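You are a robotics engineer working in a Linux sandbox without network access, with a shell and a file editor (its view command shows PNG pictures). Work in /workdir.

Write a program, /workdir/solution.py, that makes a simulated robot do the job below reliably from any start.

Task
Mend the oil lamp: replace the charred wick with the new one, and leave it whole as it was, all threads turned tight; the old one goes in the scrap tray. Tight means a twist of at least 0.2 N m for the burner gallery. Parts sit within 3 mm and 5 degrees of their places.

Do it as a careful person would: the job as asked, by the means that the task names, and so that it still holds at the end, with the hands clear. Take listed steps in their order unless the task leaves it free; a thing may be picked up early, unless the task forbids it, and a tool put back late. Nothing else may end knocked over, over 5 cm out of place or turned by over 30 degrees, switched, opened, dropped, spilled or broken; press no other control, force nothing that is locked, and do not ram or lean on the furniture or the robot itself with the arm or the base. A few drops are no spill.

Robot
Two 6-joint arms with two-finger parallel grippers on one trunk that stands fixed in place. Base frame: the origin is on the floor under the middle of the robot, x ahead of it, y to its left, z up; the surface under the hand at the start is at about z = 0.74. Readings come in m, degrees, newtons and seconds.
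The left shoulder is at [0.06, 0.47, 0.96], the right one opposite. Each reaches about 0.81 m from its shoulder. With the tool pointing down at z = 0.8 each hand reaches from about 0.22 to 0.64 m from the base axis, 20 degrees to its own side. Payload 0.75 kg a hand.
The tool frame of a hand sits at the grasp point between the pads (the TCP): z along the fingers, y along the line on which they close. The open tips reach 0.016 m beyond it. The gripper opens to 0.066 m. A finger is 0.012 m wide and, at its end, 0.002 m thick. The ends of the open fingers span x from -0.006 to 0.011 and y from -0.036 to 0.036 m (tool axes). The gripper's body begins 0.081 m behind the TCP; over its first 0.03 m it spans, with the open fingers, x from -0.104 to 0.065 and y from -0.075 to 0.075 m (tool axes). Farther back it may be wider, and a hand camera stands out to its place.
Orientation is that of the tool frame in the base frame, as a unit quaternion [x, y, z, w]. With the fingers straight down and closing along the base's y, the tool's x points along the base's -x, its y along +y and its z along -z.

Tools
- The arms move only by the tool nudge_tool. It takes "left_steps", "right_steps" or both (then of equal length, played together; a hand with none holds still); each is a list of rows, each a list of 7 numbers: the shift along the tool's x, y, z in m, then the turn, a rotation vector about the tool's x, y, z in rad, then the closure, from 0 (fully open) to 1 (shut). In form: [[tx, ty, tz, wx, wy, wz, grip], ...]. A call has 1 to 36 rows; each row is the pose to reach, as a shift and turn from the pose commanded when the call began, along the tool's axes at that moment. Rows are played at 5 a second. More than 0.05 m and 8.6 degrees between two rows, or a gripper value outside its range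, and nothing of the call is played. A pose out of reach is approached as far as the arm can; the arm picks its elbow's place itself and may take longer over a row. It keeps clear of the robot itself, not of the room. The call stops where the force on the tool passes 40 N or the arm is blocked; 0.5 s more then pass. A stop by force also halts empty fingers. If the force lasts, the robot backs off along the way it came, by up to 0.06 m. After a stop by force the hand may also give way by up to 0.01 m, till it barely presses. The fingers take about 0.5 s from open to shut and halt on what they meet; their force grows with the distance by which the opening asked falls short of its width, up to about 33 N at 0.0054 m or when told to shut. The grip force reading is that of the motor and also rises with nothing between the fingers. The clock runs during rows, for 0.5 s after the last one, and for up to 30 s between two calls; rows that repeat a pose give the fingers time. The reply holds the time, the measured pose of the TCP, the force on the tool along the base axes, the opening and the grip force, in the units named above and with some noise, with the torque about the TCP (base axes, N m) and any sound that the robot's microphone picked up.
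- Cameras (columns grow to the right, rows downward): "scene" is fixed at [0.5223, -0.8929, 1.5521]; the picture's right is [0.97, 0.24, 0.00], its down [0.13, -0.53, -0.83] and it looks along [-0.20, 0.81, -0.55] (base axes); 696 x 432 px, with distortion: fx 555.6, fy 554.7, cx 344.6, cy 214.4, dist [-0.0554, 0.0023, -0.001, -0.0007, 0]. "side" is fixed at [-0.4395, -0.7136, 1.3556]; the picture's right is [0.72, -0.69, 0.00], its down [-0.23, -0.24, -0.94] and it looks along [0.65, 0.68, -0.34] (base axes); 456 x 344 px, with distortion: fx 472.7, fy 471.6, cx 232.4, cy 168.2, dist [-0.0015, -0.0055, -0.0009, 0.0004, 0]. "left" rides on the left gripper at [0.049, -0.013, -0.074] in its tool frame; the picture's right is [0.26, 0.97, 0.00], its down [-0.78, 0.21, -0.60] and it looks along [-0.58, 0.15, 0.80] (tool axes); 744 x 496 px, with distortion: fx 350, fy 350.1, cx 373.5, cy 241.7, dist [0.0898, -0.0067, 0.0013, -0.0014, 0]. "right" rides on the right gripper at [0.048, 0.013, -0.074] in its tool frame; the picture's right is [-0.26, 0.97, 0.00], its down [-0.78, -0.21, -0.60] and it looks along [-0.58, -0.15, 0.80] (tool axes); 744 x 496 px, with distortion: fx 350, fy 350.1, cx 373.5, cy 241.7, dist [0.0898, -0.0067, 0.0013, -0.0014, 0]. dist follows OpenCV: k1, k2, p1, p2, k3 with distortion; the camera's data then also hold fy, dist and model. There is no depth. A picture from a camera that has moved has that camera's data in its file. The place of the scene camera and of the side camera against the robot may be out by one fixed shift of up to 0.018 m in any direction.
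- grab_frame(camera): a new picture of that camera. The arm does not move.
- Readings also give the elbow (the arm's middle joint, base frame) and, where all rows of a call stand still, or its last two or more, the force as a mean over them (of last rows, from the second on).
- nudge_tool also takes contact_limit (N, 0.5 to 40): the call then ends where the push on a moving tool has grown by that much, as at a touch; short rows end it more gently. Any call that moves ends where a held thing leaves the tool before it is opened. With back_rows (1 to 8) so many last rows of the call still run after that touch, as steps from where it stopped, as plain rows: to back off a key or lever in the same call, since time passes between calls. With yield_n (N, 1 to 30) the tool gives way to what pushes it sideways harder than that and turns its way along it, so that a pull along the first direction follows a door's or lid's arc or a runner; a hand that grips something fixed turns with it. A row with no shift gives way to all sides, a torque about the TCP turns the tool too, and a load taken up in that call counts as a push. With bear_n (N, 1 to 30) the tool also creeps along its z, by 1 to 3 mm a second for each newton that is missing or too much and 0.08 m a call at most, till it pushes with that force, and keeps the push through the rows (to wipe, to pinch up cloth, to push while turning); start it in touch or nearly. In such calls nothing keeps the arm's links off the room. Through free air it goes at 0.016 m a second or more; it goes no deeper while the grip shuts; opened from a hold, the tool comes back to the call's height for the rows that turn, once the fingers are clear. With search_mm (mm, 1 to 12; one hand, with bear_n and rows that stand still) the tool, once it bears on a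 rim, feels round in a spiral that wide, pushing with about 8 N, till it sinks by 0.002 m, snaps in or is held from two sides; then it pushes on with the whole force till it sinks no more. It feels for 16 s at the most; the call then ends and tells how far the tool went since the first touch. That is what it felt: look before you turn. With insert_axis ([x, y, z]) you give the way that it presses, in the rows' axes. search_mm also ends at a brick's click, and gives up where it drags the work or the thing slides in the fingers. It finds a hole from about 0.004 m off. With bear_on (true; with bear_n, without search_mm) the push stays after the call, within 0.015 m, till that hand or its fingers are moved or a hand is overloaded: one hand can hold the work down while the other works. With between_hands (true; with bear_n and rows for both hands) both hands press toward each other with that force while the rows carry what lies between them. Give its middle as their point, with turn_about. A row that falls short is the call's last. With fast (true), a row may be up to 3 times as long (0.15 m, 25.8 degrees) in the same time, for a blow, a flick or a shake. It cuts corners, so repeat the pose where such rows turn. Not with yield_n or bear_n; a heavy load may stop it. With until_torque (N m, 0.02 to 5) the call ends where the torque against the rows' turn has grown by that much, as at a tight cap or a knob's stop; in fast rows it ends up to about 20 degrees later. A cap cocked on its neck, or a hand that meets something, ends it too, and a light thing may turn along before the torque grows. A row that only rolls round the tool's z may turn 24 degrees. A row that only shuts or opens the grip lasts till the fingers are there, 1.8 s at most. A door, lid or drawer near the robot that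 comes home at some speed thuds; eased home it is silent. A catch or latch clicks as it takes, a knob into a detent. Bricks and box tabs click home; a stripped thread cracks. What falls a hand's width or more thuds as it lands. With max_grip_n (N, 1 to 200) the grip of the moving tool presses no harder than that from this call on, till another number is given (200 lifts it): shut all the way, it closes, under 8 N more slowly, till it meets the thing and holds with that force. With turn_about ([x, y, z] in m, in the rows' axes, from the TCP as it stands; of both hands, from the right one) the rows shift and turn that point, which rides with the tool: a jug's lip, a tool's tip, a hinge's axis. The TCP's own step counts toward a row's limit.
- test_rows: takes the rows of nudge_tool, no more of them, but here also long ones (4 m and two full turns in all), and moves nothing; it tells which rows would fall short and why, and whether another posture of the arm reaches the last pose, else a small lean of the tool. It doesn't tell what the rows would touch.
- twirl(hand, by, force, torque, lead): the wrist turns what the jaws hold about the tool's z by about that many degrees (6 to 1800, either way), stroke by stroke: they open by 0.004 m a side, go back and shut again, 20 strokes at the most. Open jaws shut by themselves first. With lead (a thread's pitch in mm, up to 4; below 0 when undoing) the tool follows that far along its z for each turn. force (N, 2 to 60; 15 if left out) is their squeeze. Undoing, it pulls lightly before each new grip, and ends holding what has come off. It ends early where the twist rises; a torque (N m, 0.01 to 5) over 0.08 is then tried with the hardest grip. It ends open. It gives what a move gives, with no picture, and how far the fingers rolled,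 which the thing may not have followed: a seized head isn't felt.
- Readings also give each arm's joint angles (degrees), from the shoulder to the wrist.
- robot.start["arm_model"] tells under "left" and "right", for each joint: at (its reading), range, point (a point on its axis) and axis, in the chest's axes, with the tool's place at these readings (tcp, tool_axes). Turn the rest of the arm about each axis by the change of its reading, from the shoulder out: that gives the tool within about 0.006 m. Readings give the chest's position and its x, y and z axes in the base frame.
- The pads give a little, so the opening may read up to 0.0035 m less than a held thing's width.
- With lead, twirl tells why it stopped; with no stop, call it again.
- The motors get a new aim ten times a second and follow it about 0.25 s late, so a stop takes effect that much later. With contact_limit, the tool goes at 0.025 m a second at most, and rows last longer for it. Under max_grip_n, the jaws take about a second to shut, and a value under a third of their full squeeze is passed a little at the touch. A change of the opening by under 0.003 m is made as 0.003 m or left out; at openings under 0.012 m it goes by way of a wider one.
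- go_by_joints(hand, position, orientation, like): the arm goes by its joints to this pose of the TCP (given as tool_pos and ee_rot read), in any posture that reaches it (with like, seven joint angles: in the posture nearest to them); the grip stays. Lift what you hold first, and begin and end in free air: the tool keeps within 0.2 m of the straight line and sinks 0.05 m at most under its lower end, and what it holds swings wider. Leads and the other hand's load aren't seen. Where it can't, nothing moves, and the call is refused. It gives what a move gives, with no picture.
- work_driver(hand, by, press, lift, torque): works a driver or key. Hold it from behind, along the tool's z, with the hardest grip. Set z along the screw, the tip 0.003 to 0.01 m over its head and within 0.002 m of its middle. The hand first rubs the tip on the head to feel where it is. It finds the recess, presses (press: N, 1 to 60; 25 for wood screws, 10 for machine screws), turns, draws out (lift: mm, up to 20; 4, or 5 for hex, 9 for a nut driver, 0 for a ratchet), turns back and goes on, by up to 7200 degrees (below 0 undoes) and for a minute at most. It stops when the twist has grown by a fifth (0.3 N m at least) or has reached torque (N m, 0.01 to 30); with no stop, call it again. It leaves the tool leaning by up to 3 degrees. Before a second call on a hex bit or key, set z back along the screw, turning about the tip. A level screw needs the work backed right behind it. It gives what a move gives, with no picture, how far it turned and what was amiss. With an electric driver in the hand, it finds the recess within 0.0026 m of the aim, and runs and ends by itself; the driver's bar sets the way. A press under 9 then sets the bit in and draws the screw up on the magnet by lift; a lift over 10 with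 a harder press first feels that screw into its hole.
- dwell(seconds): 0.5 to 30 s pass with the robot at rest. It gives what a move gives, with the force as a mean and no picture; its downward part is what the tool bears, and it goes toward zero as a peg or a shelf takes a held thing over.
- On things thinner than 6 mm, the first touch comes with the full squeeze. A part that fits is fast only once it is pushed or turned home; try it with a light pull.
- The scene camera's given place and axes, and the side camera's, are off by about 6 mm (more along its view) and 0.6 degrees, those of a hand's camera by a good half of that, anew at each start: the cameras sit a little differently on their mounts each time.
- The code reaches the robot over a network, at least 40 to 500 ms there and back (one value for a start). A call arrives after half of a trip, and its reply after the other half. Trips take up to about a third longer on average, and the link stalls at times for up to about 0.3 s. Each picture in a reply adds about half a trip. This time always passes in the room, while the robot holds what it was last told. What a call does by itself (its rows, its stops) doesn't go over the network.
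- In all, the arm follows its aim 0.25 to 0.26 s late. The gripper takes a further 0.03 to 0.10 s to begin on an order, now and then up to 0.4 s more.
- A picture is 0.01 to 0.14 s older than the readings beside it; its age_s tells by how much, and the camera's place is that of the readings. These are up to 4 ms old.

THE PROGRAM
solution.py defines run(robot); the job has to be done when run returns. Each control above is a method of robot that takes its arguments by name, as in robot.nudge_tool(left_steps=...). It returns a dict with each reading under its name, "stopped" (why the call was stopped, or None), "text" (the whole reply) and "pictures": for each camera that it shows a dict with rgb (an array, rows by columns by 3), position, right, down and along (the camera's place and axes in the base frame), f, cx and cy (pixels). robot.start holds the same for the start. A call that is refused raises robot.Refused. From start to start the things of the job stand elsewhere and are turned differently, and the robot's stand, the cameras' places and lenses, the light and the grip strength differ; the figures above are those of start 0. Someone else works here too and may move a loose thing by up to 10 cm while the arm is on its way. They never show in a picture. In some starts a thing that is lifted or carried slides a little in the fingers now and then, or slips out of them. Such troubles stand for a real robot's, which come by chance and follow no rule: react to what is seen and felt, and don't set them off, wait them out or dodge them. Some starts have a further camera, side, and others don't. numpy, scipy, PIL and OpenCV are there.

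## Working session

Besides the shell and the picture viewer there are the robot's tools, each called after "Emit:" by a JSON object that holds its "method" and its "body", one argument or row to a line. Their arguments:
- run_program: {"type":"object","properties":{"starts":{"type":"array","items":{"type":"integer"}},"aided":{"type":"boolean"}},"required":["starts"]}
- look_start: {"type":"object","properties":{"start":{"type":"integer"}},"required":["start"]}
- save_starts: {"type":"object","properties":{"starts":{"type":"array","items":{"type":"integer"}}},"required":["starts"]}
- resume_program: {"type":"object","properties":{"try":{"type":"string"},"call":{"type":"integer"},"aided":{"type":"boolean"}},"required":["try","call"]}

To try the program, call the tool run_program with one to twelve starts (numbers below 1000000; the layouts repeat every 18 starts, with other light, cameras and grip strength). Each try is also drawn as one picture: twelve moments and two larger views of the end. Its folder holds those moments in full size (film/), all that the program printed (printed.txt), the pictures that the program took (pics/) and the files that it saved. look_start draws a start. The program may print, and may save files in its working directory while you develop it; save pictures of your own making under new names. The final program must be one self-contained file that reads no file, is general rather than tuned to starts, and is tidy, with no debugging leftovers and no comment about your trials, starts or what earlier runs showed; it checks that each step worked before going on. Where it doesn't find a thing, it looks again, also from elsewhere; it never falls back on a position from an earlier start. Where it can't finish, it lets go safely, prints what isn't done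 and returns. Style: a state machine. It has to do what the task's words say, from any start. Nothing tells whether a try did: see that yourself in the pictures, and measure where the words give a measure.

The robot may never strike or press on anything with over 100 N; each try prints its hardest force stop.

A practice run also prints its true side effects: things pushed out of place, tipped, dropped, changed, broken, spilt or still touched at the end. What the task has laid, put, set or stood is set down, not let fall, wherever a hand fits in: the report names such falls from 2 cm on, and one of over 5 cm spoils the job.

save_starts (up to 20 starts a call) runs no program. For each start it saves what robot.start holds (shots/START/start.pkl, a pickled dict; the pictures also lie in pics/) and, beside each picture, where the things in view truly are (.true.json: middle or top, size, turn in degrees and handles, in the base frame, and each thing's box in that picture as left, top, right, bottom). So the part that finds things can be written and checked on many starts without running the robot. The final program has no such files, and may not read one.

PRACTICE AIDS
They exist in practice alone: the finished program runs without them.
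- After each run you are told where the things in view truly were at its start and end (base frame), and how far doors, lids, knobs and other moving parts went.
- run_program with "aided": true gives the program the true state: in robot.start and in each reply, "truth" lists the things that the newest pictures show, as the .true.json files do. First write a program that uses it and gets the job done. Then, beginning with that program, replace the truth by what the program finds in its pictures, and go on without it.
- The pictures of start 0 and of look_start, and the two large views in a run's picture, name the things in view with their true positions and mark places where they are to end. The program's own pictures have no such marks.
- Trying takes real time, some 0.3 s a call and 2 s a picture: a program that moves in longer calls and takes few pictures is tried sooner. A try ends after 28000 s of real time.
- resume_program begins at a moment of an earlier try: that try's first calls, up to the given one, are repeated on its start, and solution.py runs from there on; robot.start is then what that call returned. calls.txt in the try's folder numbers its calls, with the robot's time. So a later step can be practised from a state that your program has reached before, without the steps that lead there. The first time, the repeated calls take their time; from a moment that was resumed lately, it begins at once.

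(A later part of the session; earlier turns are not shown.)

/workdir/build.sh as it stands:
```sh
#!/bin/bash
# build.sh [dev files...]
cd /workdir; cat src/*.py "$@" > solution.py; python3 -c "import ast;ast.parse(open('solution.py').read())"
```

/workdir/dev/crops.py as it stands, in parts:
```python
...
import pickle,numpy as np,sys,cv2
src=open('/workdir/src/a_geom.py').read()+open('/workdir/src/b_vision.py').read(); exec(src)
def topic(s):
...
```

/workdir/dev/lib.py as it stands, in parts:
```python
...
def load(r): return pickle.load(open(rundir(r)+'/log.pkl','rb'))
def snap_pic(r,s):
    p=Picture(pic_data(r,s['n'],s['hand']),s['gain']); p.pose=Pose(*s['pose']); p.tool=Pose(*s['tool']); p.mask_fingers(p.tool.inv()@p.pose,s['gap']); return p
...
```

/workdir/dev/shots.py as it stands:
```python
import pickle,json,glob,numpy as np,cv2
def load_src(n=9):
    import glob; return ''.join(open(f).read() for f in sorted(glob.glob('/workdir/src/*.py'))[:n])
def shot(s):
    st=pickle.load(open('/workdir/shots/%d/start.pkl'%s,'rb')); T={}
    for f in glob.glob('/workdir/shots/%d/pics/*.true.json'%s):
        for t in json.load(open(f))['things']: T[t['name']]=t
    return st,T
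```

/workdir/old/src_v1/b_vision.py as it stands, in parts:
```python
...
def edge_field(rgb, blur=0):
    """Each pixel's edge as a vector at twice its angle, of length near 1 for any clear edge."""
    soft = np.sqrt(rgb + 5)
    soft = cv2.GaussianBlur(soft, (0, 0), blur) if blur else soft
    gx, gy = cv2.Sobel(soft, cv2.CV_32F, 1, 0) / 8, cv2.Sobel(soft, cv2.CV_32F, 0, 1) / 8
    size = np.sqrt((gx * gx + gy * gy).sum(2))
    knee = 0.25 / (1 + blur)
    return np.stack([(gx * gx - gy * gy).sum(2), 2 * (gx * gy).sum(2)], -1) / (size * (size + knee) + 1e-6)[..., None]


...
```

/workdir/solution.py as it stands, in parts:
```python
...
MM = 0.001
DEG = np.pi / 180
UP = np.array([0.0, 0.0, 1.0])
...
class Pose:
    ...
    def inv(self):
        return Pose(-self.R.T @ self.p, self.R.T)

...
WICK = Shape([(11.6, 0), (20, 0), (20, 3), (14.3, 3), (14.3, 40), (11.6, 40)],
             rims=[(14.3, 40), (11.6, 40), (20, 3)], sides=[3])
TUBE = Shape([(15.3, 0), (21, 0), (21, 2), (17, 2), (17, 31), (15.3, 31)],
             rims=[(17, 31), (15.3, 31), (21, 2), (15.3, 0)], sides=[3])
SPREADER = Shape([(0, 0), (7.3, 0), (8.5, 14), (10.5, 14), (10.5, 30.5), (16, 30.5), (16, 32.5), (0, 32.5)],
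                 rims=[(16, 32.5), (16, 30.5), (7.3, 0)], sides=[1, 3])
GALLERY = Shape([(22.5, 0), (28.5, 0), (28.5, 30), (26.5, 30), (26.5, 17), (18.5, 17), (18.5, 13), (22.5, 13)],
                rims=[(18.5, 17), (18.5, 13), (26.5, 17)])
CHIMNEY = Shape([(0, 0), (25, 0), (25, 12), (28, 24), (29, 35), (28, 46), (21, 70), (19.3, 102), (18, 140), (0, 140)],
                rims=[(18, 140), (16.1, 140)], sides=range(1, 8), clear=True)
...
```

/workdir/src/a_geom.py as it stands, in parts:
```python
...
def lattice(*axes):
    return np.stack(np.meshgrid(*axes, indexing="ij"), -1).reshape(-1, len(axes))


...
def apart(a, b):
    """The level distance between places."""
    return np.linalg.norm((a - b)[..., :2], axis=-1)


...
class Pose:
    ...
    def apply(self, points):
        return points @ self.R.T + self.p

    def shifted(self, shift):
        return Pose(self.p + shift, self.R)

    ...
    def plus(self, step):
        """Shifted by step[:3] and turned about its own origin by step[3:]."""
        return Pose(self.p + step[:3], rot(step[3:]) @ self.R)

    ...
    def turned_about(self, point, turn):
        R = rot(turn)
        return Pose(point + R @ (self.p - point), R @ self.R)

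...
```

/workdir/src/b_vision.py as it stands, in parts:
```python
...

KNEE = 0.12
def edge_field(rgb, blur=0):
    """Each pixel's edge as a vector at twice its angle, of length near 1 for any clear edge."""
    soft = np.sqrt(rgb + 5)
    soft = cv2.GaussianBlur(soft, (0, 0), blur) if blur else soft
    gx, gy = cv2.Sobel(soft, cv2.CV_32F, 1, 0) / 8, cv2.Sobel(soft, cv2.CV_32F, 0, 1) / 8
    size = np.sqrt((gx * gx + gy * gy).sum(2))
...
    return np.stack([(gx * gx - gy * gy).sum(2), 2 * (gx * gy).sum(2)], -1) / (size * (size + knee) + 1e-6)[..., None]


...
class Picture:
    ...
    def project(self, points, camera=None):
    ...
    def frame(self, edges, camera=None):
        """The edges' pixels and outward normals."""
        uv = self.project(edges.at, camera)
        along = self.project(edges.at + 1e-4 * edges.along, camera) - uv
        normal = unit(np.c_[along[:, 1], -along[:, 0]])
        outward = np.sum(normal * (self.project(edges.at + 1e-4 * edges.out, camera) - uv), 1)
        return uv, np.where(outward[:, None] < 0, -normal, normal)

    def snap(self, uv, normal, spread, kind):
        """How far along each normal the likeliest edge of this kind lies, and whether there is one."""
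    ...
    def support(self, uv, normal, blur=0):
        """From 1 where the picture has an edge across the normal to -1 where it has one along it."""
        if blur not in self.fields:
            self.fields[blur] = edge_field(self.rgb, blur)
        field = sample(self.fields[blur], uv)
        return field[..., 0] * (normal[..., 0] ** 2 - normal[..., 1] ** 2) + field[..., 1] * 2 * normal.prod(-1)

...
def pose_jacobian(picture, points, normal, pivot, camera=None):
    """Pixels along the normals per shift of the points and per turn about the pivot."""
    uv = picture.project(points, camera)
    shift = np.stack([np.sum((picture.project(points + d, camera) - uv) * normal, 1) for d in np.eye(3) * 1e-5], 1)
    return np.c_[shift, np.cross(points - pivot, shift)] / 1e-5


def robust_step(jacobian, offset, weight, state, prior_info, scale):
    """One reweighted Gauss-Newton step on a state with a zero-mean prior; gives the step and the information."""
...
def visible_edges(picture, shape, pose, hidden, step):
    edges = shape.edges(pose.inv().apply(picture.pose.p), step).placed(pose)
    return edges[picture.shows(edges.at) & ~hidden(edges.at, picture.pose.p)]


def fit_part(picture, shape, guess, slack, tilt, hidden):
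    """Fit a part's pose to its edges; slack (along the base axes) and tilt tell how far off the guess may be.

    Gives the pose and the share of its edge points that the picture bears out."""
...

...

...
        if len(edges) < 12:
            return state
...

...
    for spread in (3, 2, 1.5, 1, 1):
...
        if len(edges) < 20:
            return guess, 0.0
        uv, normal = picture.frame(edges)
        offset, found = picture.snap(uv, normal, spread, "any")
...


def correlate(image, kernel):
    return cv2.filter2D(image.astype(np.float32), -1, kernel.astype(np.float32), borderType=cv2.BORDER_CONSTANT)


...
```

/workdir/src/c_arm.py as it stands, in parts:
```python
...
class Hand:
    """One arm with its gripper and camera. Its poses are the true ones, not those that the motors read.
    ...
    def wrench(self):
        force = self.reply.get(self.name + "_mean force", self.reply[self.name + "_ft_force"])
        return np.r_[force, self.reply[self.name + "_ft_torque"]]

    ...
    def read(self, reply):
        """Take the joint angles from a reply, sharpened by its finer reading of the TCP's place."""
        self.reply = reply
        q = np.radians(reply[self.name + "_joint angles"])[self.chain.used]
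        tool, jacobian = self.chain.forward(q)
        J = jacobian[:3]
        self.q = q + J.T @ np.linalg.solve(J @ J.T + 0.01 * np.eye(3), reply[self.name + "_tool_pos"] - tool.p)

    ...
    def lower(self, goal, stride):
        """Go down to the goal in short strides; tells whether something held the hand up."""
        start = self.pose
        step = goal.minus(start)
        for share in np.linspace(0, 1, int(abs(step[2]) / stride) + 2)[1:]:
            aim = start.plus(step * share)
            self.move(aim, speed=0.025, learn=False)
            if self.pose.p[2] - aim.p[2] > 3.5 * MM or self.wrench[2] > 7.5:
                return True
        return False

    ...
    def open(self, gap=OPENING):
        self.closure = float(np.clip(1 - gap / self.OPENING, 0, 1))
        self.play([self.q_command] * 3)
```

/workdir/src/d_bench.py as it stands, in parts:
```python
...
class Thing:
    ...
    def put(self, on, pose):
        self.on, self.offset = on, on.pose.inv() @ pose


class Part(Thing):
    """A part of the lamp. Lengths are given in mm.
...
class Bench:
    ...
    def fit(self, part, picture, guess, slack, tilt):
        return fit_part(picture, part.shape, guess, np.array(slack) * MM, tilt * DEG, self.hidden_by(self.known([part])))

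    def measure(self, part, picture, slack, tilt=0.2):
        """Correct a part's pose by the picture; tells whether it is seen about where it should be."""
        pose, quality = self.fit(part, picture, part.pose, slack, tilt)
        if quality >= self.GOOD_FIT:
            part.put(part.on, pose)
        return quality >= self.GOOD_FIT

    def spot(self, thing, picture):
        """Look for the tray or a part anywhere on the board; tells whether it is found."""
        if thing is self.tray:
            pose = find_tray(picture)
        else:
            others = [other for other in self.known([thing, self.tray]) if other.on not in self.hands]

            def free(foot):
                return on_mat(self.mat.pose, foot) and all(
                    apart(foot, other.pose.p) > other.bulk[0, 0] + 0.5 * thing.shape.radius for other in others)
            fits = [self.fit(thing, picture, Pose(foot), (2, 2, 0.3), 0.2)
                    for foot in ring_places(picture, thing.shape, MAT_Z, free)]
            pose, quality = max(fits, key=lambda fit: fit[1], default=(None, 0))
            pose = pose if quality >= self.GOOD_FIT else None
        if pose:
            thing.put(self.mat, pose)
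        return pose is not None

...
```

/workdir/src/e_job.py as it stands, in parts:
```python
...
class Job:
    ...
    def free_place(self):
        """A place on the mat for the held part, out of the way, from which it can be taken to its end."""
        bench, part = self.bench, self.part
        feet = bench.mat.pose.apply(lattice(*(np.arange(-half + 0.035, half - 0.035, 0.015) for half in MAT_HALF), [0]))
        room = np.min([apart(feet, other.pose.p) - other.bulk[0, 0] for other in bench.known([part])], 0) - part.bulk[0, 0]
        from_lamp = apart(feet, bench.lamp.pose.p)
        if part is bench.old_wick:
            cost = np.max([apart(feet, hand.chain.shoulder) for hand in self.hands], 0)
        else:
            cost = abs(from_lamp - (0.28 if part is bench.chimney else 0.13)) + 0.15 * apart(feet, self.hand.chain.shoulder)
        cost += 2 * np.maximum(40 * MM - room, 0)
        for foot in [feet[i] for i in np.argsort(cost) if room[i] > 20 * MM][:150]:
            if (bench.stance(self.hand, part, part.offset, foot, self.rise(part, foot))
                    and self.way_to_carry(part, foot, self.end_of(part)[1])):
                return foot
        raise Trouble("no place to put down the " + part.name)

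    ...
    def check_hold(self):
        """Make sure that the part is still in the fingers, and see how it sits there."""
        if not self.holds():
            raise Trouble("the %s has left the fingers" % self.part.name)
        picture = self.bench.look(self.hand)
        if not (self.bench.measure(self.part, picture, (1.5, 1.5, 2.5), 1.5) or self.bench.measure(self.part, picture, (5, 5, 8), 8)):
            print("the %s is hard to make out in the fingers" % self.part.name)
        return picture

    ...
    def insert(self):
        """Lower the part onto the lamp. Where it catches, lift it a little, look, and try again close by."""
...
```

```bash
cd /workdir && python3 - <<'EOF'
b=open('src/b_vision.py').read()
i=b.index('def fit_part'); j=b.index('def correlate')
b=b[:i]+'''def fit_part(picture, shape, guess, slack, tilt, hidden):
    """Fit a part's pose to its edges; slack (along the base axes) and tilt tell how far off the guess may be.

    Gives the pose and the share of its edge points that the picture bears out."""
    top = Pose(UP * shape.rims[0, 1])
    start, state = guess @ top, np.zeros(6)
    spreads = np.r_[slack, tilt, tilt, 1e-4]
    pixel = np.linalg.norm(start.p - picture.pose.p) / picture.focal[0]
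    units = np.repeat([pixel, 2 * pixel / shape.height], 3)

    def edges_at(state, step):
        return visible_edges(picture, shape, start.plus(state) @ top.inv(), hidden, step * pixel)

    def scan(state, reach, blur):
        """The best state on a grid round this one; with no turn in the grid, by the part's upper end alone."""
        edges, centre = edges_at(state, 7), start.p + state[:3]
        edges = edges if reach[3] else edges[edges.at[:, 2] > centre[2] - 45 * MM]
        if len(edges) < 12:
            return state
        counts = np.minimum(np.round(reach / (units * (1 + blur))), 12)
        steps = lattice(*(np.arange(-n, n + 1) / max(n, 1) for n in counts)) * reach
        moved = edges.at + steps[:, None, :3] + np.cross(steps[:, None, 3:], edges.at - centre)
        score = picture.support(picture.project(moved), picture.frame(edges)[1], blur).mean(1)
        return state + steps[np.argmax(score - 0.006 * np.sum(((state + steps) / spreads) ** 2, 1))]

    shifts, turns = 2.5 * spreads * [1, 1, 1, 0, 0, 0], 2.5 * spreads * [0, 0, 0, 1, 1, 0]
    state = scan(scan(state, shifts, 1.2), np.minimum(shifts, 3 * units), 0)
    state = scan(state, turns, 0.6)
    for spread in (3, 2, 1.5, 1, 1):
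        edges = edges_at(state, 3)
        if len(edges) < 20:
            return guess, 0.0
        uv, normal = picture.frame(edges)
        offset, found = picture.snap(uv, normal, spread, "any")
        jacobian = pose_jacobian(picture, edges.at, normal, start.p + state[:3])
        state = state + robust_step(jacobian, offset, found * 1.0, state, np.diag(spreads ** -2.0), 0.4 * spread)[0]
    agree = found & (abs(offset) < 0.9) & (picture.support(uv + normal * offset[:, None], normal) > 0.25)
    return start.plus(state) @ top.inv(), float(agree.mean())


'''+b[j:]
b=b.replace("knee = 0.25 / (1 + blur)","knee = KNEE / (1 + blur)").replace("def edge_field(","KNEE = 0.12\ndef edge_field(")
open('src/b_vision.py','w').write(b)
EOF
cat > /tmp/a9.py <<'EOF'
import sys; sys.path.insert(0,'/workdir/dev')
import lib
from lib import *
from shots import shot
st,T=shot(0)
class R: start=st
h=Hand(R,'left'); r='011_start0'; S=load(r)[0]; TT=[]
def get(i):
    s=dict(S[i],hand='left',gain=h.gain); return snap_pic(r,s),s
cases=[(CHIMNEY,'lamp chimney',(5,6,7,8,9)),(GALLERY,'burner gallery',(26,27,28,29)),(SPREADER,'flame spreader',(36,37,38,39)),(TUBE,'wick tube',(46,47,48,49)),(WICK,'charred wick',(56,57,58,59))]
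for knee in (0.25,0.12,0.05):
  lib.KNEE=knee; rng=np.random.default_rng(0); t0=time.time()
  for shape,name,idx in cases:
    out=[]
    for i in idx:
        p,s=get(i); t=s['truth'][name]; true=Pose([*t['centre'][:2],t['foot_top_z'][0]])
        ref,q0=fit_part(p,shape,true,[1*MM,1*MM,1*MM],0.7*DEG,none); E=[]
        for k in range(6):
            g=ref.turned_about(ref.apply(UP*shape.height*.75),np.r_[rng.normal(size=2),0]*DEG*1.5).shifted(rng.normal(size=3)*MM*1.5)
            pose,q=fit_part(p,shape,g,[1.5*MM,1.5*MM,2.5*MM],1.5*DEG,none); E.append((np.linalg.norm(pose.p-ref.p)*1e3,q))
        E=np.array(E); out.append('q%.2f e%.1f/%.1f qmin %.2f dec %.2f |'%(q0,np.median(E[:,0]),E[:,0].max(),E[:,1].min(),max(fit_part(p,shape,true.shifted(d),[3*MM,3*MM,.3*MM],.2*DEG,none)[1] for d in ([0,.03,0],[-.03,0,0]))))
    print(knee,name[-6:],*out)
  print(time.time()-t0)
EOF
python3 /tmp/a9.py
```

```text
0.25 himney q0.71 e0.4/1.6 qmin 0.70 dec 0.20 | q0.72 e1.1/2.9 qmin 0.47 dec 0.16 | q0.69 e1.3/2.6 qmin 0.47 dec 0.16 | q0.76 e0.1/1.4 qmin 0.69 dec 0.12 | q0.72 e0.1/1.3 qmin 0.72 dec 0.17 |
0.25 allery q0.42 e0.5/2.7 qmin 0.25 dec 0.16 | q0.64 e0.2/0.3 qmin 0.63 dec 0.21 | q0.72 e0.1/6.7 qmin 0.25 dec 0.12 | q0.78 e0.1/0.2 qmin 0.78 dec 0.09 |
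0.25 reader q0.92 e0.1/3.3 qmin 0.72 dec 0.29 | q0.89 e0.1/0.1 qmin 0.88 dec 0.26 | q0.85 e0.1/1.2 qmin 0.81 dec 0.06 | q0.87 e0.5/0.8 qmin 0.86 dec 0.13 |
0.25 k tube q0.75 e0.6/1.3 qmin 0.68 dec 0.18 | q0.73 e0.1/0.1 qmin 0.71 dec 0.16 | q0.73 e0.4/2.0 qmin 0.43 dec 0.10 | q0.84 e0.1/0.1 qmin 0.83 dec 0.10 |
0.25 d wick q0.66 e0.1/2.2 qmin 0.52 dec 0.21 | q0.64 e0.1/0.2 qmin 0.65 dec 0.14 | q0.64 e0.4/0.6 qmin 0.59 dec 0.07 | q0.76 e0.2/1.2 qmin 0.75 dec 0.15 |
18.095837354660034
0.12 himney q0.74 e1.2/1.6 qmin 0.73 dec 0.17 | q0.73 e1.2/3.1 qmin 0.48 dec 0.21 | q0.70 e1.3/2.6 qmin 0.50 dec 0.22 | q0.80 e0.1/1.1 qmin 0.74 dec 0.19 | q0.75 e0.1/1.3 qmin 0.75 dec 0.23 |
0.12 allery q0.46 e1.0/3.4 qmin 0.30 dec 0.21 | q0.67 e0.2/0.4 qmin 0.65 dec 0.33 | q0.73 e0.0/6.7 qmin 0.27 dec 0.19 | q0.79 e0.1/0.2 qmin 0.79 dec 0.15 |
0.12 reader q0.92 e0.1/3.3 qmin 0.72 dec 0.31 | q0.89 e0.1/0.1 qmin 0.90 dec 0.32 | q0.85 e0.1/1.2 qmin 0.81 dec 0.13 | q0.87 e0.5/0.8 qmin 0.86 dec 0.22 |
0.12 k tube q0.76 e0.0/1.3 qmin 0.69 dec 0.21 | q0.74 e0.1/0.2 qmin 0.72 dec 0.19 | q0.73 e0.4/2.0 qmin 0.47 dec 0.18 | q0.84 e0.1/0.1 qmin 0.83 dec 0.17 |
0.12 d wick q0.66 e0.1/1.2 qmin 0.62 dec 0.22 | q0.65 e0.1/0.2 qmin 0.66 dec 0.21 | q0.69 e0.4/0.8 qmin 0.60 dec 0.12 | q0.77 e0.2/1.2 qmin 0.75 dec 0.20 |
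18.13255786895752
0.05 himney q0.77 e1.1/1.4 qmin 0.74 dec 0.19 | q0.72 e1.2/2.8 qmin 0.55 dec 0.24 | q0.74 e1.3/1.5 qmin 0.61 dec 0.23 | q0.81 e0.1/1.1 qmin 0.76 dec 0.21 | q0.77 e0.8/1.3 qmin 0.76 dec 0.28 |
0.05 allery q0.49 e1.4/3.4 qmin 0.33 dec 0.29 | q0.69 e0.1/0.4 qmin 0.67 dec 0.34 | q0.74 e0.1/6.7 qmin 0.28 dec 0.23 | q0.79 e0.1/0.2 qmin 0.80 dec 0.19 |
0.05 reader q0.92 e0.1/3.1 qmin 0.72 dec 0.33 | q0.89 e0.1/0.1 qmin 0.90 dec 0.32 | q0.85 e0.1/1.2 qmin 0.80 dec 0.15 | q0.87 e0.5/0.9 qmin 0.86 dec 0.31 |
0.05 k tube q0.76 e0.0/1.3 qmin 0.69 dec 0.26 | q0.75 e0.1/0.2 qmin 0.73 dec 0.21 | q0.73 e0.4/2.0 qmin 0.48 dec 0.19 | q0.84 e0.1/0.1 qmin 0.83 dec 0.21 |
0.05 d wick q0.67 e0.1/1.4 qmin 0.65 dec 0.24 | q0.65 e0.1/0.2 qmin 0.66 dec 0.23 | q0.66 e0.4/0.6 qmin 0.59 dec 0.16 | q0.77 e0.2/1.2 qmin 0.75 dec 0.21 |
17.95037078857422
```

```bash
cd /workdir && python3 - <<'EOF'
b=open('src/b_vision.py').read()
b=b.replace("knee = KNEE / (1 + blur)","knee = 0.15 / (1 + blur)").replace("KNEE = 0.12\n","")
open('src/b_vision.py','w').write(b)
d=open('src/d_bench.py').read()
d=d.replace('''    def spot(self''','''    def measure_held(self, part, picture):
        """Correct a held part's pose by the picture. It has mostly kept its place, but may have slid or swung."""
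        pose, quality = self.fit(part, picture, part.pose, (0.7, 0.7, 1.5), 0.5)
        fits = [(pose, quality + 0.05), self.fit(part, picture, part.pose, (2, 2, 3), 2)]
        if max(quality for _, quality in fits) < 0.62:
            pads, across = part.on.pose.apply(Part.PAD), part.on.pose.R[:, 1]
            fits += [self.fit(part, picture, part.pose.turned_about(pads, across * swing * DEG), (3, 3, 5), 2.5)
                     for swing in (0, -3, 3, -7, 7, -12, 12, -18, 18)]
        pose, quality = max(fits, key=lambda fit: fit[1])
        if quality >= self.GOOD_FIT:
            part.put(part.on, pose)
        return quality >= self.GOOD_FIT

    def spot(self''')
open('src/d_bench.py','w').write(d)
e=open('src/e_job.py').read()
e=e.replace('''        if not (self.bench.measure(self.part, picture, (1.5, 1.5, 2.5), 1.5) or self.bench.measure(self.part, picture, (5, 5, 8), 8)):''','''        if not self.bench.measure_held(self.part, picture):''')
e=e.replace('''abs(from_lamp - (0.28 if part is bench.chimney else 0.13)) + 0.15 * apart(feet, self.hand.chain.shoulder)''','''abs(from_lamp - (0.27 if part is bench.chimney else 0.13)) + 0.15 * abs(apart(feet, self.hand.chain.shoulder) - 0.36)''')
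open('src/e_job.py','w').write(e)
c=open('src/c_arm.py').read()
c=c.replace("self.wrench[2] > 7.5:","self.wrench[2] > 6.5:")
open('src/c_arm.py','w').write(c)
EOF
./build.sh dev/hook.py
```

```text
(no output)
```

Emit:
{"method": "run_program", "body": {
  "starts": [0],
  "aided": true
}}

```text
start 0: the program ran to its end; ended at 321 s after 164 calls; force stops 0; side effects: none; picture: runs/013_start0/film.png
truly, at the start (base frame, m): new wick middle [0.366, 0.013, 0.772], turned 107.0 degrees; wick tube middle [0.36, 0.125, 0.862], turned -90.0 degrees; flame spreader middle [0.36, 0.125, 0.882], turned -90.0 degrees; lamp chimney middle [0.36, 0.125, 0.926], turned -90.0 degrees; burner gallery middle [0.36, 0.125, 0.856], turned -90.0 degrees; charred wick middle [0.36, 0.125, 0.864], turned -90.0 degrees; lamp scrap top [0.39, -0.125, 0.756], turned -90.0 degrees; oil lamp middle [0.36, 0.125, 0.816], turned -90.0 degrees; scrap tray middle [0.39, -0.125, 0.761], turned -90.0 degrees; leaflet middle [0.589, 0.157, 0.873], turned -89.0 degrees; parts board middle [0.32, 0.125, 0.746], turned -90.0 degrees
truly, at the end (base frame, m): new wick middle [0.366, 0.013, 0.772], turned 107.0 degrees; wick tube middle [0.422, 0.244, 0.767], turned -153.0 degrees; flame spreader middle [0.29, 0.019, 0.768], turned -135.0 degrees; lamp chimney middle [0.391, 0.391, 0.822], turned -55.0 degrees; burner gallery middle [0.349, 0.258, 0.768], turned 56.0 degrees; charred wick middle [0.36, 0.126, 0.864], turned -90.0 degrees; lamp scrap top [0.39, -0.125, 0.756], turned -90.0 degrees; oil lamp middle [0.36, 0.125, 0.816], turned -90.0 degrees; parts board middle [0.32, 0.125, 0.746], turned -90.0 degrees; scrap tray middle [0.39, -0.125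, 0.761], turned -90.0 degrees
set_down: no place to put down the charred wick
not done: the charred wick is not in its place
not done: the new wick is not in its place
not done: the wick tube is not in its place
not done: the flame spreader is not in its place
not done: the burner gallery is not in its place
not done: the chimney is not in its place
calls 164 time 321.2 cpu 14
```

```bash
cd /workdir; grep -v truth runs/013_start0/log.txt | sed 's/  */ /g; s/\[ /[/g' | cut -c1-175 | sed -n '1,140p'
```

```text
 0 0 == survey left lean 0 -> None
 1 5 go z 312.8 off [0.73 -0.55 -7.21] 1.54 W [3.97 0.80 1.61 -0.03 -0.10 0.04] gap 66.0 
 2 9 go z 316.7 off [1.33 0.56 -3.30] 0.69 W [3.34 -2.74 1.77 -0.03 -0.13 -0.02] gap 66.0 
 3 9 cal ok mat 167/240 lamp 237/246 sur 1 dlamp [15.35 -17.62] local [-0.00 0.00 -0.00] lamp-mat [40.36 -0.23] n 1 err 
 4 12 go z 216.9 off [0.02 -0.31 -3.07] 0.32 W [0.83 -0.61 1.85 0.07 0.04 0.02] gap 66.0 
 5 12 cal ok mat 308/427 lamp 482/503 sur 2 dlamp [20.73 -17.65] local [-0.03 -0.02 -0.04] lamp-mat [40.15 -0.21] n 2 err [0.05 0.06 -0.08 -1.11 -1.21 1.09]
 6 17 go z 199.9 off [-0.63 1.10 -0.07] 0.56 W [0.49 -0.21 2.22 0.05 0.05 0.03] gap 66.0 
 7 17 cal ok mat 398/518 lamp 669/692 sur 3 dlamp [21.65 -16.29] local [-0.00 0.07 -0.09] lamp-mat [40.16 -0.30] n 3 err [0.11 -0.18 -0.11 -1.03 -0.83 2.01]
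 8 23 go z 201.0 off [0.14 0.75 1.03] 0.40 W [-3.64 3.08 -0.93 -0.07 -0.06 0.01] gap 66.0 
 9 23 cal ok mat 574/757 lamp 888/920 sur 3 dlamp [21.97 -16.30] local [-0.02 -0.02 -0.05] lamp-mat [40.15 -0.24] n 4 err [0.11 -0.14 -0.16 -1.04 -0.79 2.09]
 10 27 go z 300.2 off [-0.61 -2.13 0.21] 0.16 W [0.52 -0.13 -2.45 -0.05 -0.06 -0.02] gap 66.0 
 11 27 cal ok mat 769/991 lamp 1114/1153 sur 5 dlamp [21.59 -16.28] local [0.19 0.06 -0.04] lamp-mat [40.12 -0.29] n 5 err [0.09 -0.29 0.07 -1.10 -1.03 1.76]
 12 27 cal ok mat 192/235 lamp 220/228 sur 1 dlamp [-0.15 -0.05] local [0.12 0.05 -0.01] lamp-mat [40.13 -0.32] n 1 err 
 12 27 spot scrap tray True [398.00 -120.00 752.00]
 12 27 fit new wick q 0.97 d [-0.40 -0.50 0.00] axis [-0.01 0.00] rel lamp [6.15 -112.16 0.00] err [0.15 -0.16 0.00] tilt 0
 12 27 fit new wick q 0.22 d [0.20 0.73 -0.01] axis [-0.02 -0.01] rel lamp [47.75 -268.94 -0.01] err [41.75 -156.94 -0.01] tilt 0
 12 27 fit new wick q 0.29 d [-2.45 0.01 -0.02] axis [0.01 0.00] rel lamp [-6.90 -90.66 -0.02] err [-12.90 21.34 -0.02] tilt 0
 12 27 fit new wick q 0.00 d [0.00 0.00 0.00] axis [0.00 0.00] rel lamp [48.55 -59.66 0.00] err [42.55 52.34 0.00] tilt 0
 12 27 spot new wick True [370.60 15.50 752.00]
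 12 27 == choose left lean 0 -> None
 12 27 == grasp chimney left lean 0 -> mat
 13 32 go z 275.3 off [-0.61 -0.70 1.34] 0.17 W [-4.57 4.79 -2.61 -0.11 -0.03 0.01] gap 66.0 
 14 32 cal ok mat 126/137 lamp 97/161 sur 0 dlamp [0.08 -0.01] local [-0.00 -0.04 -0.04] lamp-mat [40.12 -0.30] n 1 err 
 14 32 fit chimney q 0.73 d [-0.15 -0.42 0.38] axis [-0.01 0.15] rel lamp [-0.15 -0.42 104.38] err [-0.15 -0.42 0.38] tilt 0
 16 36 go z 274.8 off [0.27 0.84 0.44] 0.03 W [-4.10 4.57 -2.36 0.01 0.03 -0.01] gap 55.9 
 17 38 go z 275.4 off [0.41 0.57 0.55] 0.17 W [1.35 -1.04 0.30 -0.02 0.03 -0.05] gap 55.9 
 18 39 go z 264.5 off [0.56 0.25 2.09] 0.16 W [3.94 -4.43 1.45 0.08 0.04 -0.03] gap 55.9 
 19 42 go z 251.0 off [0.85 -0.16 1.60] 0.16 W [0.54 -1.03 2.25 0.06 0.06 -0.01] gap 55.9 
 20 44 go z 237.7 off [0.89 0.30 1.27] 0.13 W [0.78 -0.61 2.10 0.07 0.06 -0.03] gap 55.9 
 21 46 go z 224.7 off [0.44 0.13 1.29] 0.09 W [0.92 -0.65 2.02 0.07 0.11 0.01] gap 55.9 
 21 46 lower -> False
 22 47 go z 222.8 off [0.66 0.14 0.40] 0.11 W [1.76 -2.23 1.70 0.04 0.07 0.00] gap 55.9 
 23 49 shut gap 37.9 grip 32.8 W [1.54 -2.06 4.73 0.15 0.01 0.05]
 23 49 == lift chimney left lean 0 -> mat
 24 50 go z 222.7 off [-0.01 0.14 -0.00] 0.01 W [-0.50 0.50 -1.70 -0.04 0.05 -0.03] gap 37.9 
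 25 52 go z 227.0 off [-0.61 -0.07 0.27] 0.31 W [-0.98 0.19 -3.77 -0.12 -0.03 0.02] gap 37.8 
 26 54 go z 277.8 off [-0.07 0.40 -2.42] 0.26 W [-1.21 1.40 -3.33 -0.10 -0.06 0.02] gap 37.8 
 27 54 cal ok mat 57/110 lamp 82/158 sur 0 dlamp [-0.21 0.36] local [0.08 0.02 0.04] lamp-mat [39.99 -0.02] n 1 err 
 27 54 fit chimney q 0.67 d [1.06 -1.60 -0.01] axis [-0.27 0.43] rel lamp [1.61 -0.21 159.66] in tool [1.34 -0.27 118.30] err [0.61 -1.21 0.66] tilt 0
 27 54 fit chimney q 0.69 d [1.07 -1.65 -0.01] axis [-0.28 0.45] rel lamp [1.62 -0.26 159.66] in tool [1.30 -0.30 118.30] err [0.62 -1.26 0.66] tilt 0
 27 54 == set_down chimney left lean 0 -> mat
 28 61 go z 143.0 off [0.45 -0.69 -0.32] 0.31 W [0.65 -0.20 1.32 0.00 0.13 0.00] gap 37.8 
 29 61 cal ok mat 24/46 lamp 0/0 sur 0 dlamp [0.14 -0.20] local [-0.00 0.06 0.02] lamp-mat [40.01 0.03] n 1 err 
 29 61 fit chimney q 0.74 d [0.05 0.05 0.03] axis [-0.04 0.20] rel lamp [31.92 267.29 25.01] in tool [1.31 -0.22 118.27] err [-1.08 0.29 0.01] tilt 0
 29 61 fit chimney q 0.74 d [0.04 0.05 0.03] axis [-0.04 0.20] rel lamp [31.92 267.29 25.01] in tool [1.31 -0.22 118.27] err [-1.08 0.29 0.01] tilt 0
 30 64 go z 123.6 off [0.15 -0.94 0.36] 0.54 W [0.73 -0.38 1.16 0.03 0.11 -0.02] gap 37.8 
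 31 66 go z 121.1 off [-0.04 -0.29 -0.12] 0.10 W [0.99 -0.34 1.37 0.03 0.12 -0.02] gap 37.8 
 32 67 go z 118.5 off [-0.25 -0.50 -0.31] 0.21 W [0.63 -0.17 3.54 0.12 0.03 -0.02] gap 37.8 
 33 68 go z 118.4 off [0.12 -0.69 1.98] 0.29 W [-0.91 -0.28 12.23 0.25 0.15 0.01] gap 37.8 
 33 68 lower -> True
 34 70 go z 118.5 off [0.03 -0.13 0.09] 0.03 W [-0.80 -1.00 1.70 -0.04 -0.07 0.00] gap 37.8 
 36 74 go z 169.9 off [0.00 0.13 -0.67] 0.41 W [-0.34 0.18 -3.01 -0.02 -0.15 -0.01] gap 51.7 
 38 75 cal ok mat 62/63 lamp 0/0 sur 0 dlamp [0.02 0.05] local [-0.03 0.00 -0.01] lamp-mat [40.03 0.06] n 1 err 
 38 75 fit chimney q 0.73 d [-0.94 0.26 0.03] axis [-0.17 -0.01] rel lamp [30.79 266.25 0.03] err [-0.21 0.25 0.03] tilt 0
 38 75 == choose left lean 0 -> mat
 38 75 == grasp burner gallery left lean 0 -> mat
 39 80 go z 178.6 off [-0.21 2.10 2.09] 0.72 W [0.99 -0.15 1.64 0.06 0.07 0.02] gap 65.8 
 40 80 cal ok mat 133/133 lamp 99/110 sur 0 dlamp [0.09 -0.07] local [-0.04 -0.00 -0.05] lamp-mat [40.07 0.04] n 1 err 
 40 80 fit burner gallery q 0.89 d [-0.06 -0.08 -0.27] axis [0.01 0.01] rel lamp [-0.06 -0.08 86.73] err [-0.06 -0.08 -0.27] tilt 0
 42 83 go z 176.9 off [-0.31 0.55 -1.01] 0.39 W [-3.56 4.65 -0.98 -0.07 -0.09 0.00] gap 65.8 
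 43 85 go z 176.4 off [-0.36 0.04 -0.11] 0.00 W [-3.66 4.32 -0.81 -0.07 -0.10 -0.01] gap 65.8 
 44 87 go z 162.8 off [0.62 -0.12 0.12] 0.15 W [0.59 -1.04 2.00 0.09 0.05 0.05] gap 65.8 
 45 89 go z 149.3 off [0.08 0.07 0.34] 0.19 W [0.38 -0.96 2.10 0.08 0.09 0.05] gap 65.8 
 46 91 go z 134.9 off [0.75 0.04 -0.31] 0.14 W [0.54 -0.84 1.67 0.11 0.04 0.02] gap 65.8 
 47 93 go z 121.8 off [1.19 0.28 0.30] 0.11 W [0.78 -0.87 1.60 0.11 0.05 0.01] gap 65.8 
 48 95 go z 107.3 off [0.65 0.51 -0.44] 0.17 W [0.71 -0.94 1.94 0.10 0.09 0.00] gap 65.8 
 48 95 lower -> False
 49 97 shut gap 55.8 grip 32.8 W [0.67 -1.73 8.46 0.32 -0.10 0.02]
 49 97 == unscrew burner gallery left lean 0 -> mat
 50 98 go z 106.9 off [0.06 0.08 -0.09] 0.08 W [-1.07 -0.29 16.15 -0.12 -0.08 0.01] gap 55.8 push
 51 99 twist 5 roll 2.2 z 106.9 W [-0.50 -1.30 12.50 -0.05 0.20 -0.39] gap 55.8 True
 52 100 twist 10 roll 12.2 z 106.9 W [-1.50 1.80 13.30 -0.07 -0.03 -0.31] gap 55.8 True
 53 102 twist 10 roll 23.0 z 107.0 W [-2.20 2.10 13.30 -0.02 -0.14 -0.12] gap 55.8 True
 54 105 twist 117 roll 140.1 z 107.2 W [-1.70 2.20 13.50 -0.03 -0.18 -0.07] gap 55.8 True
 55 106 go z 107.2 off [0.02 -0.27 0.00] 0.01 W [-2.60 0.20 -4.10 0.01 -0.23 0.04] gap 55.8 
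 57 116 twist -280 roll -139.7 z 108.4 W [-0.60 -0.50 -2.30 -0.05 -0.04 0.01] gap 65.8 True
 58 116 cal ok mat 25/25 lamp 65/79 sur 0 dlamp [-0.37 0.07] local [0.02 -0.00 0.03] lamp-mat [39.72 0.12] n 1 err 
 59 118 go z 108.7 off [0.63 0.45 0.18] 0.11 W [0.63 -0.68 -0.93 -0.04 -0.01 0.02] gap 65.8 
 60 120 go z 110.3 off [1.31 0.42 2.46] 0.31 W [4.03 -4.47 -0.93 0.07 0.06 0.01] gap 65.8 
 61 121 go z 107.3 off [-1.28 0.47 -0.46] 0.27 W [0.88 -0.91 -0.28 -0.09 -0.10 0.00] gap 65.8 
 62 123 go z 108.1 off [0.16 0.45 0.35] 0.11 W [-3.28 3.66 0.31 -0.07 -0.04 0.02] gap 65.8 
 63 124 go z 108.1 off [0.08 0.21 0.01] 0.08 W [0.24 0.08 -0.44 0.00 0.02 0.02] gap 65.8 
 64 126 shut gap 55.0 grip 33.7 W [0.17 0.32 -0.37 0.14 -0.16 0.05]
 65 128 go z 108.0 off [0.10 0.31 -0.20] 0.08 W [1.18 -1.45 14.03 0.13 0.02 0.02] gap 55.0 push
 66 135 twist 279 roll 139.7 z 108.3 W [0.90 -0.80 14.20 0.02 0.28 -0.03] gap 55.0 True
 67 136 go z 108.3 off [-0.05 -0.21 -0.00] 0.01 W [-1.30 1.20 0.50 0.02 0.06 -0.01] gap 55.0 
 69 146 twist -280 roll -139.4 z 109.0 W [2.50 -3.10 0.10 0.06 0.10 0.04] gap 66.0 True
 70 146 cal ok mat 25/25 lamp 67/82 sur 0 dlamp [-0.16 -0.29] local [0.00 0.01 0.04] lamp-mat [39.57 -0.17] n 1 err 
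 71 147 go z 108.6 off [-0.03 0.12 -0.76] 0.11 W [-3.58 3.68 -0.07 -0.10 -0.11 -0.02] gap 66.0 
 72 149 shut gap 55.9 grip 33.2 W [-3.71 2.71 0.47 -0.08 -0.05 -0.05]
 73 151 go z 108.4 off [-0.05 0.26 -0.18] 0.14 W [-0.76 -0.70 15.24 -0.09 -0.11 0.01] gap 55.9 push
 74 158 twist 280 roll 139.4 z 108.8 W [0.20 -1.60 16.60 0.04 -0.07 -0.08] gap 55.9 True
 75 160 go z 108.7 off [0.14 -0.27 -0.09] 0.09 W [-2.10 0.30 -0.50 -0.04 -0.07 0.04] gap 55.9 
 77 169 twist -280 roll -139.9 z 109.9 W [2.20 -1.10 0.00 0.02 0.11 -0.03] gap 65.8 True
 78 169 cal ok mat 24/25 lamp 64/80 sur 0 dlamp [-0.03 0.11] local [-0.03 -0.00 0.09] lamp-mat [39.57 -0.08] n 1 err 
 79 170 go z 110.0 off [0.53 -0.07 0.28] 0.12 W [0.74 -0.81 -0.16 0.03 0.03 -0.02] gap 65.8 
 80 172 go z 112.3 off [0.07 0.43 1.44] 0.28 W [3.72 -4.22 -1.12 0.09 0.09 0.01] gap 65.8 
 81 173 go z 111.2 off [0.13 0.17 -1.16] 0.05 W [-4.20 3.92 -0.19 -0.05 -0.07 -0.01] gap 65.8 
 82 175 shut gap 55.2 grip 32.7 W [-4.49 3.11 0.19 -0.12 -0.11 -0.05]
 83 177 go z 111.1 off [0.15 0.14 -0.10] 0.06 W [-0.74 0.50 14.54 0.10 0.14 0.01] gap 55.2 push
 84 181 twist 140 roll -0.9 z 110.9 W [1.60 -0.50 16.10 0.11 0.04 -0.12] gap 55.2 True
 85 182 go z 111.0 off [0.02 -0.27 0.10] 0.01 W [-1.20 2.40 -0.70 -0.07 0.01 -0.01] gap 55.2 
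 86 184 go z 114.6 off [0.05 -0.09 -0.40] 0.10 W [-0.17 -0.37 -3.26 -0.06 -0.07 -0.01] gap 55.2 
 86 184 == lift burner gallery left lean 0 -> mat
 87 185 go z 114.9 off [0.16 0.36 0.31] 0.09 W [1.40 -1.10 -0.10 0.02 0.09 0.02] gap 55.2 
 88 186 go z 118.5 off [-0.21 0.25 -0.41] 0.29 W [-0.40 0.47 -3.45 -0.09 -0.04 -0.01] gap 55.2 
 89 190 go z 188.4 off [-0.16 -1.34 -0.66] 0.17 W [-0.04 0.45 -3.54 -0.07 -0.10 0.02] gap 55.2 
 90 190 cal ok mat 86/90 lamp 85/90 sur 1 dlamp [0.58 -0.11] local [-0.01 0.01 0.09] lamp-mat [40.22 -0.26] n 1 err 
 90 190 fit burner gallery q 0.70 d [1.28 -0.82 0.05] axis [-0.17 -0.08] rel lamp [-0.74 -1.13 169.06] in tool [-0.71 0.45 19.53] err [-0.74 -0.13 0.06] tilt 0
 90 190 fit burner gallery q 0.70 d [1.32 -0.85 -0.00] axis [-0.24 -0.07] rel lamp [-0.69 -1.15 169.01] in tool [-0.76 0.46 19.58] err [-0.69 -0.15 0.01] tilt 0
 90 190 == set_down burner gallery left lean 0 -> mat
 91 195 go z 43.0 off [-0.32 0.33 -1.52] 0.13 W [0.05 -0.35 1.21 -0.07 -0.02 -0.06] gap 55.2 
 92 195 cal ok mat 41/41 lamp 0/14 sur 0 dlamp [0.05 0.07] local [-0.07 -0.01 -0.11] lamp-mat [40.24 -0.21] n 1 err 
 92 195 fit burner gallery q 0.72 d [-0.03 -0.00 0.00] axis [0.22 0.07] rel lamp [-13.14 133.63 23.36] in tool [-0.69 0.43 19.53] err [-1.14 -0.37 0.36] tilt 0
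 92 195 fit burner gallery q 0.72 d [-0.03 -0.01 0.01] axis [0.24 0.09] rel lamp [-13.15 133.62 23.37] in tool [-0.68 0.43 19.52] err [-1.15 -0.38 0.37] tilt 0
 93 198 go z 24.7 off [0.32 -0.04 0.22] 0.16 W [0.61 -0.21 1.44 0.07 0.09 0.01] gap 55.2 
 94 199 go z 21.8 off [-0.13 -0.15 -0.54] 0.08 W [0.19 -0.16 1.40 0.08 0.04 0.04] gap 55.2 
 95 201 go z 20.4 off [0.51 0.01 0.44] 0.19 W [0.86 -0.68 1.68 0.10 0.06 -0.01] gap 55.2 
 96 202 go z 19.3 off [0.49 0.05 1.66] 0.10 W [-1.06 1.79 9.62 -0.22 0.24 -0.01] gap 55.2 
 96 202 lower -> True
 97 203 go z 19.4 off [0.06 0.13 0.08] 0.02 W [-1.00 1.90 -1.50 -0.03 -0.04 0.01] gap 55.2 
 99 207 go z 59.6 off [0.65 -0.50 0.00] 0.18 W [-0.62 0.80 -2.95 -0.06 -0.11 -0.02] gap 66.0 
101 208 cal ok mat 49/50 lamp 22/25 sur 8 dlamp [-0.44 0.51] local [0.05 -0.42 0.02] lamp-mat [39.96 0.44] n 1 err 
101 208 fit burner gallery q 0.79 d [0.31 -0.58 -0.21] axis [0.04 0.00] rel lamp [-11.54 131.59 -0.21] err [-0.54 -1.41 -0.21] tilt 0
101 208 == choose left lean 0 -> mat
101 208 == grasp flame spreader left lean 0 -> mat
102 213 go z 178.3 off [-0.22 -1.92 1.77] 0.23 W [0.54 -0.60 2.23 0.08 0.07 0.00] gap 66.0 
103 213 cal ok mat 131/132 lamp 132/142 sur 3 dlamp [0.16 -0.36] local [-0.15 0.31 -0.04] lamp-mat [40.13 0.12] n 1 err 
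103 213 fit flame spreader q 0.86 d [0.26 0.30 0.06] axis [-0.01 0.01] rel lamp [0.26 0.30 114.06] err [0.26 0.30 0.06] tilt 0
105 217 go z 176.3 off [-1.07 -1.08 -0.31] 0.18 W [-3.61 4.65 -1.11 -0.08 -0.02 0.01] gap 48.0 
106 218 go z 176.9 off [0.50 -0.99 0.37] 0.04 W [-3.88 4.04 -0.75 -0.06 -0.02 0.00] gap 48.0 
107 220 go z 177.0 off [0.18 0.43 0.10] 0.12 W [-0.33 0.04 -0.46 0.00 0.04 0.00] gap 48.0 
108 222 go z 164.9 off [0.72 0.60 0.38] 0.12 W [0.61 -0.72 2.06 0.09 0.11 0.00] gap 48.0 
109 224 go z 151.5 off [0.49 0.15 -0.54] 0.15 W [0.58 -0.41 1.57 0.10 0.09 -0.03] gap 48.0 
109 224 lower -> False
110 225 shut gap 30.3 grip 32.4 W [1.54 -0.94 7.74 0.15 0.01 -0.04]
110 225 == lift flame spreader left lean 0 -> mat
111 226 go z 151.4 off [0.08 -0.20 0.10] 0.02 W [-0.90 0.70 -1.20 -0.04 0.02 -0.01] gap 30.3 
112 228 go z 155.7 off [0.38 -0.14 0.30] 0.15 W [-0.50 -0.07 -3.17 -0.05 -0.07 0.00] gap 30.3 
113 230 go z 184.9 off [0.15 -0.14 0.62] 0.19 W [0.04 0.16 -3.15 -0.08 -0.07 0.02] gap 30.3 
```

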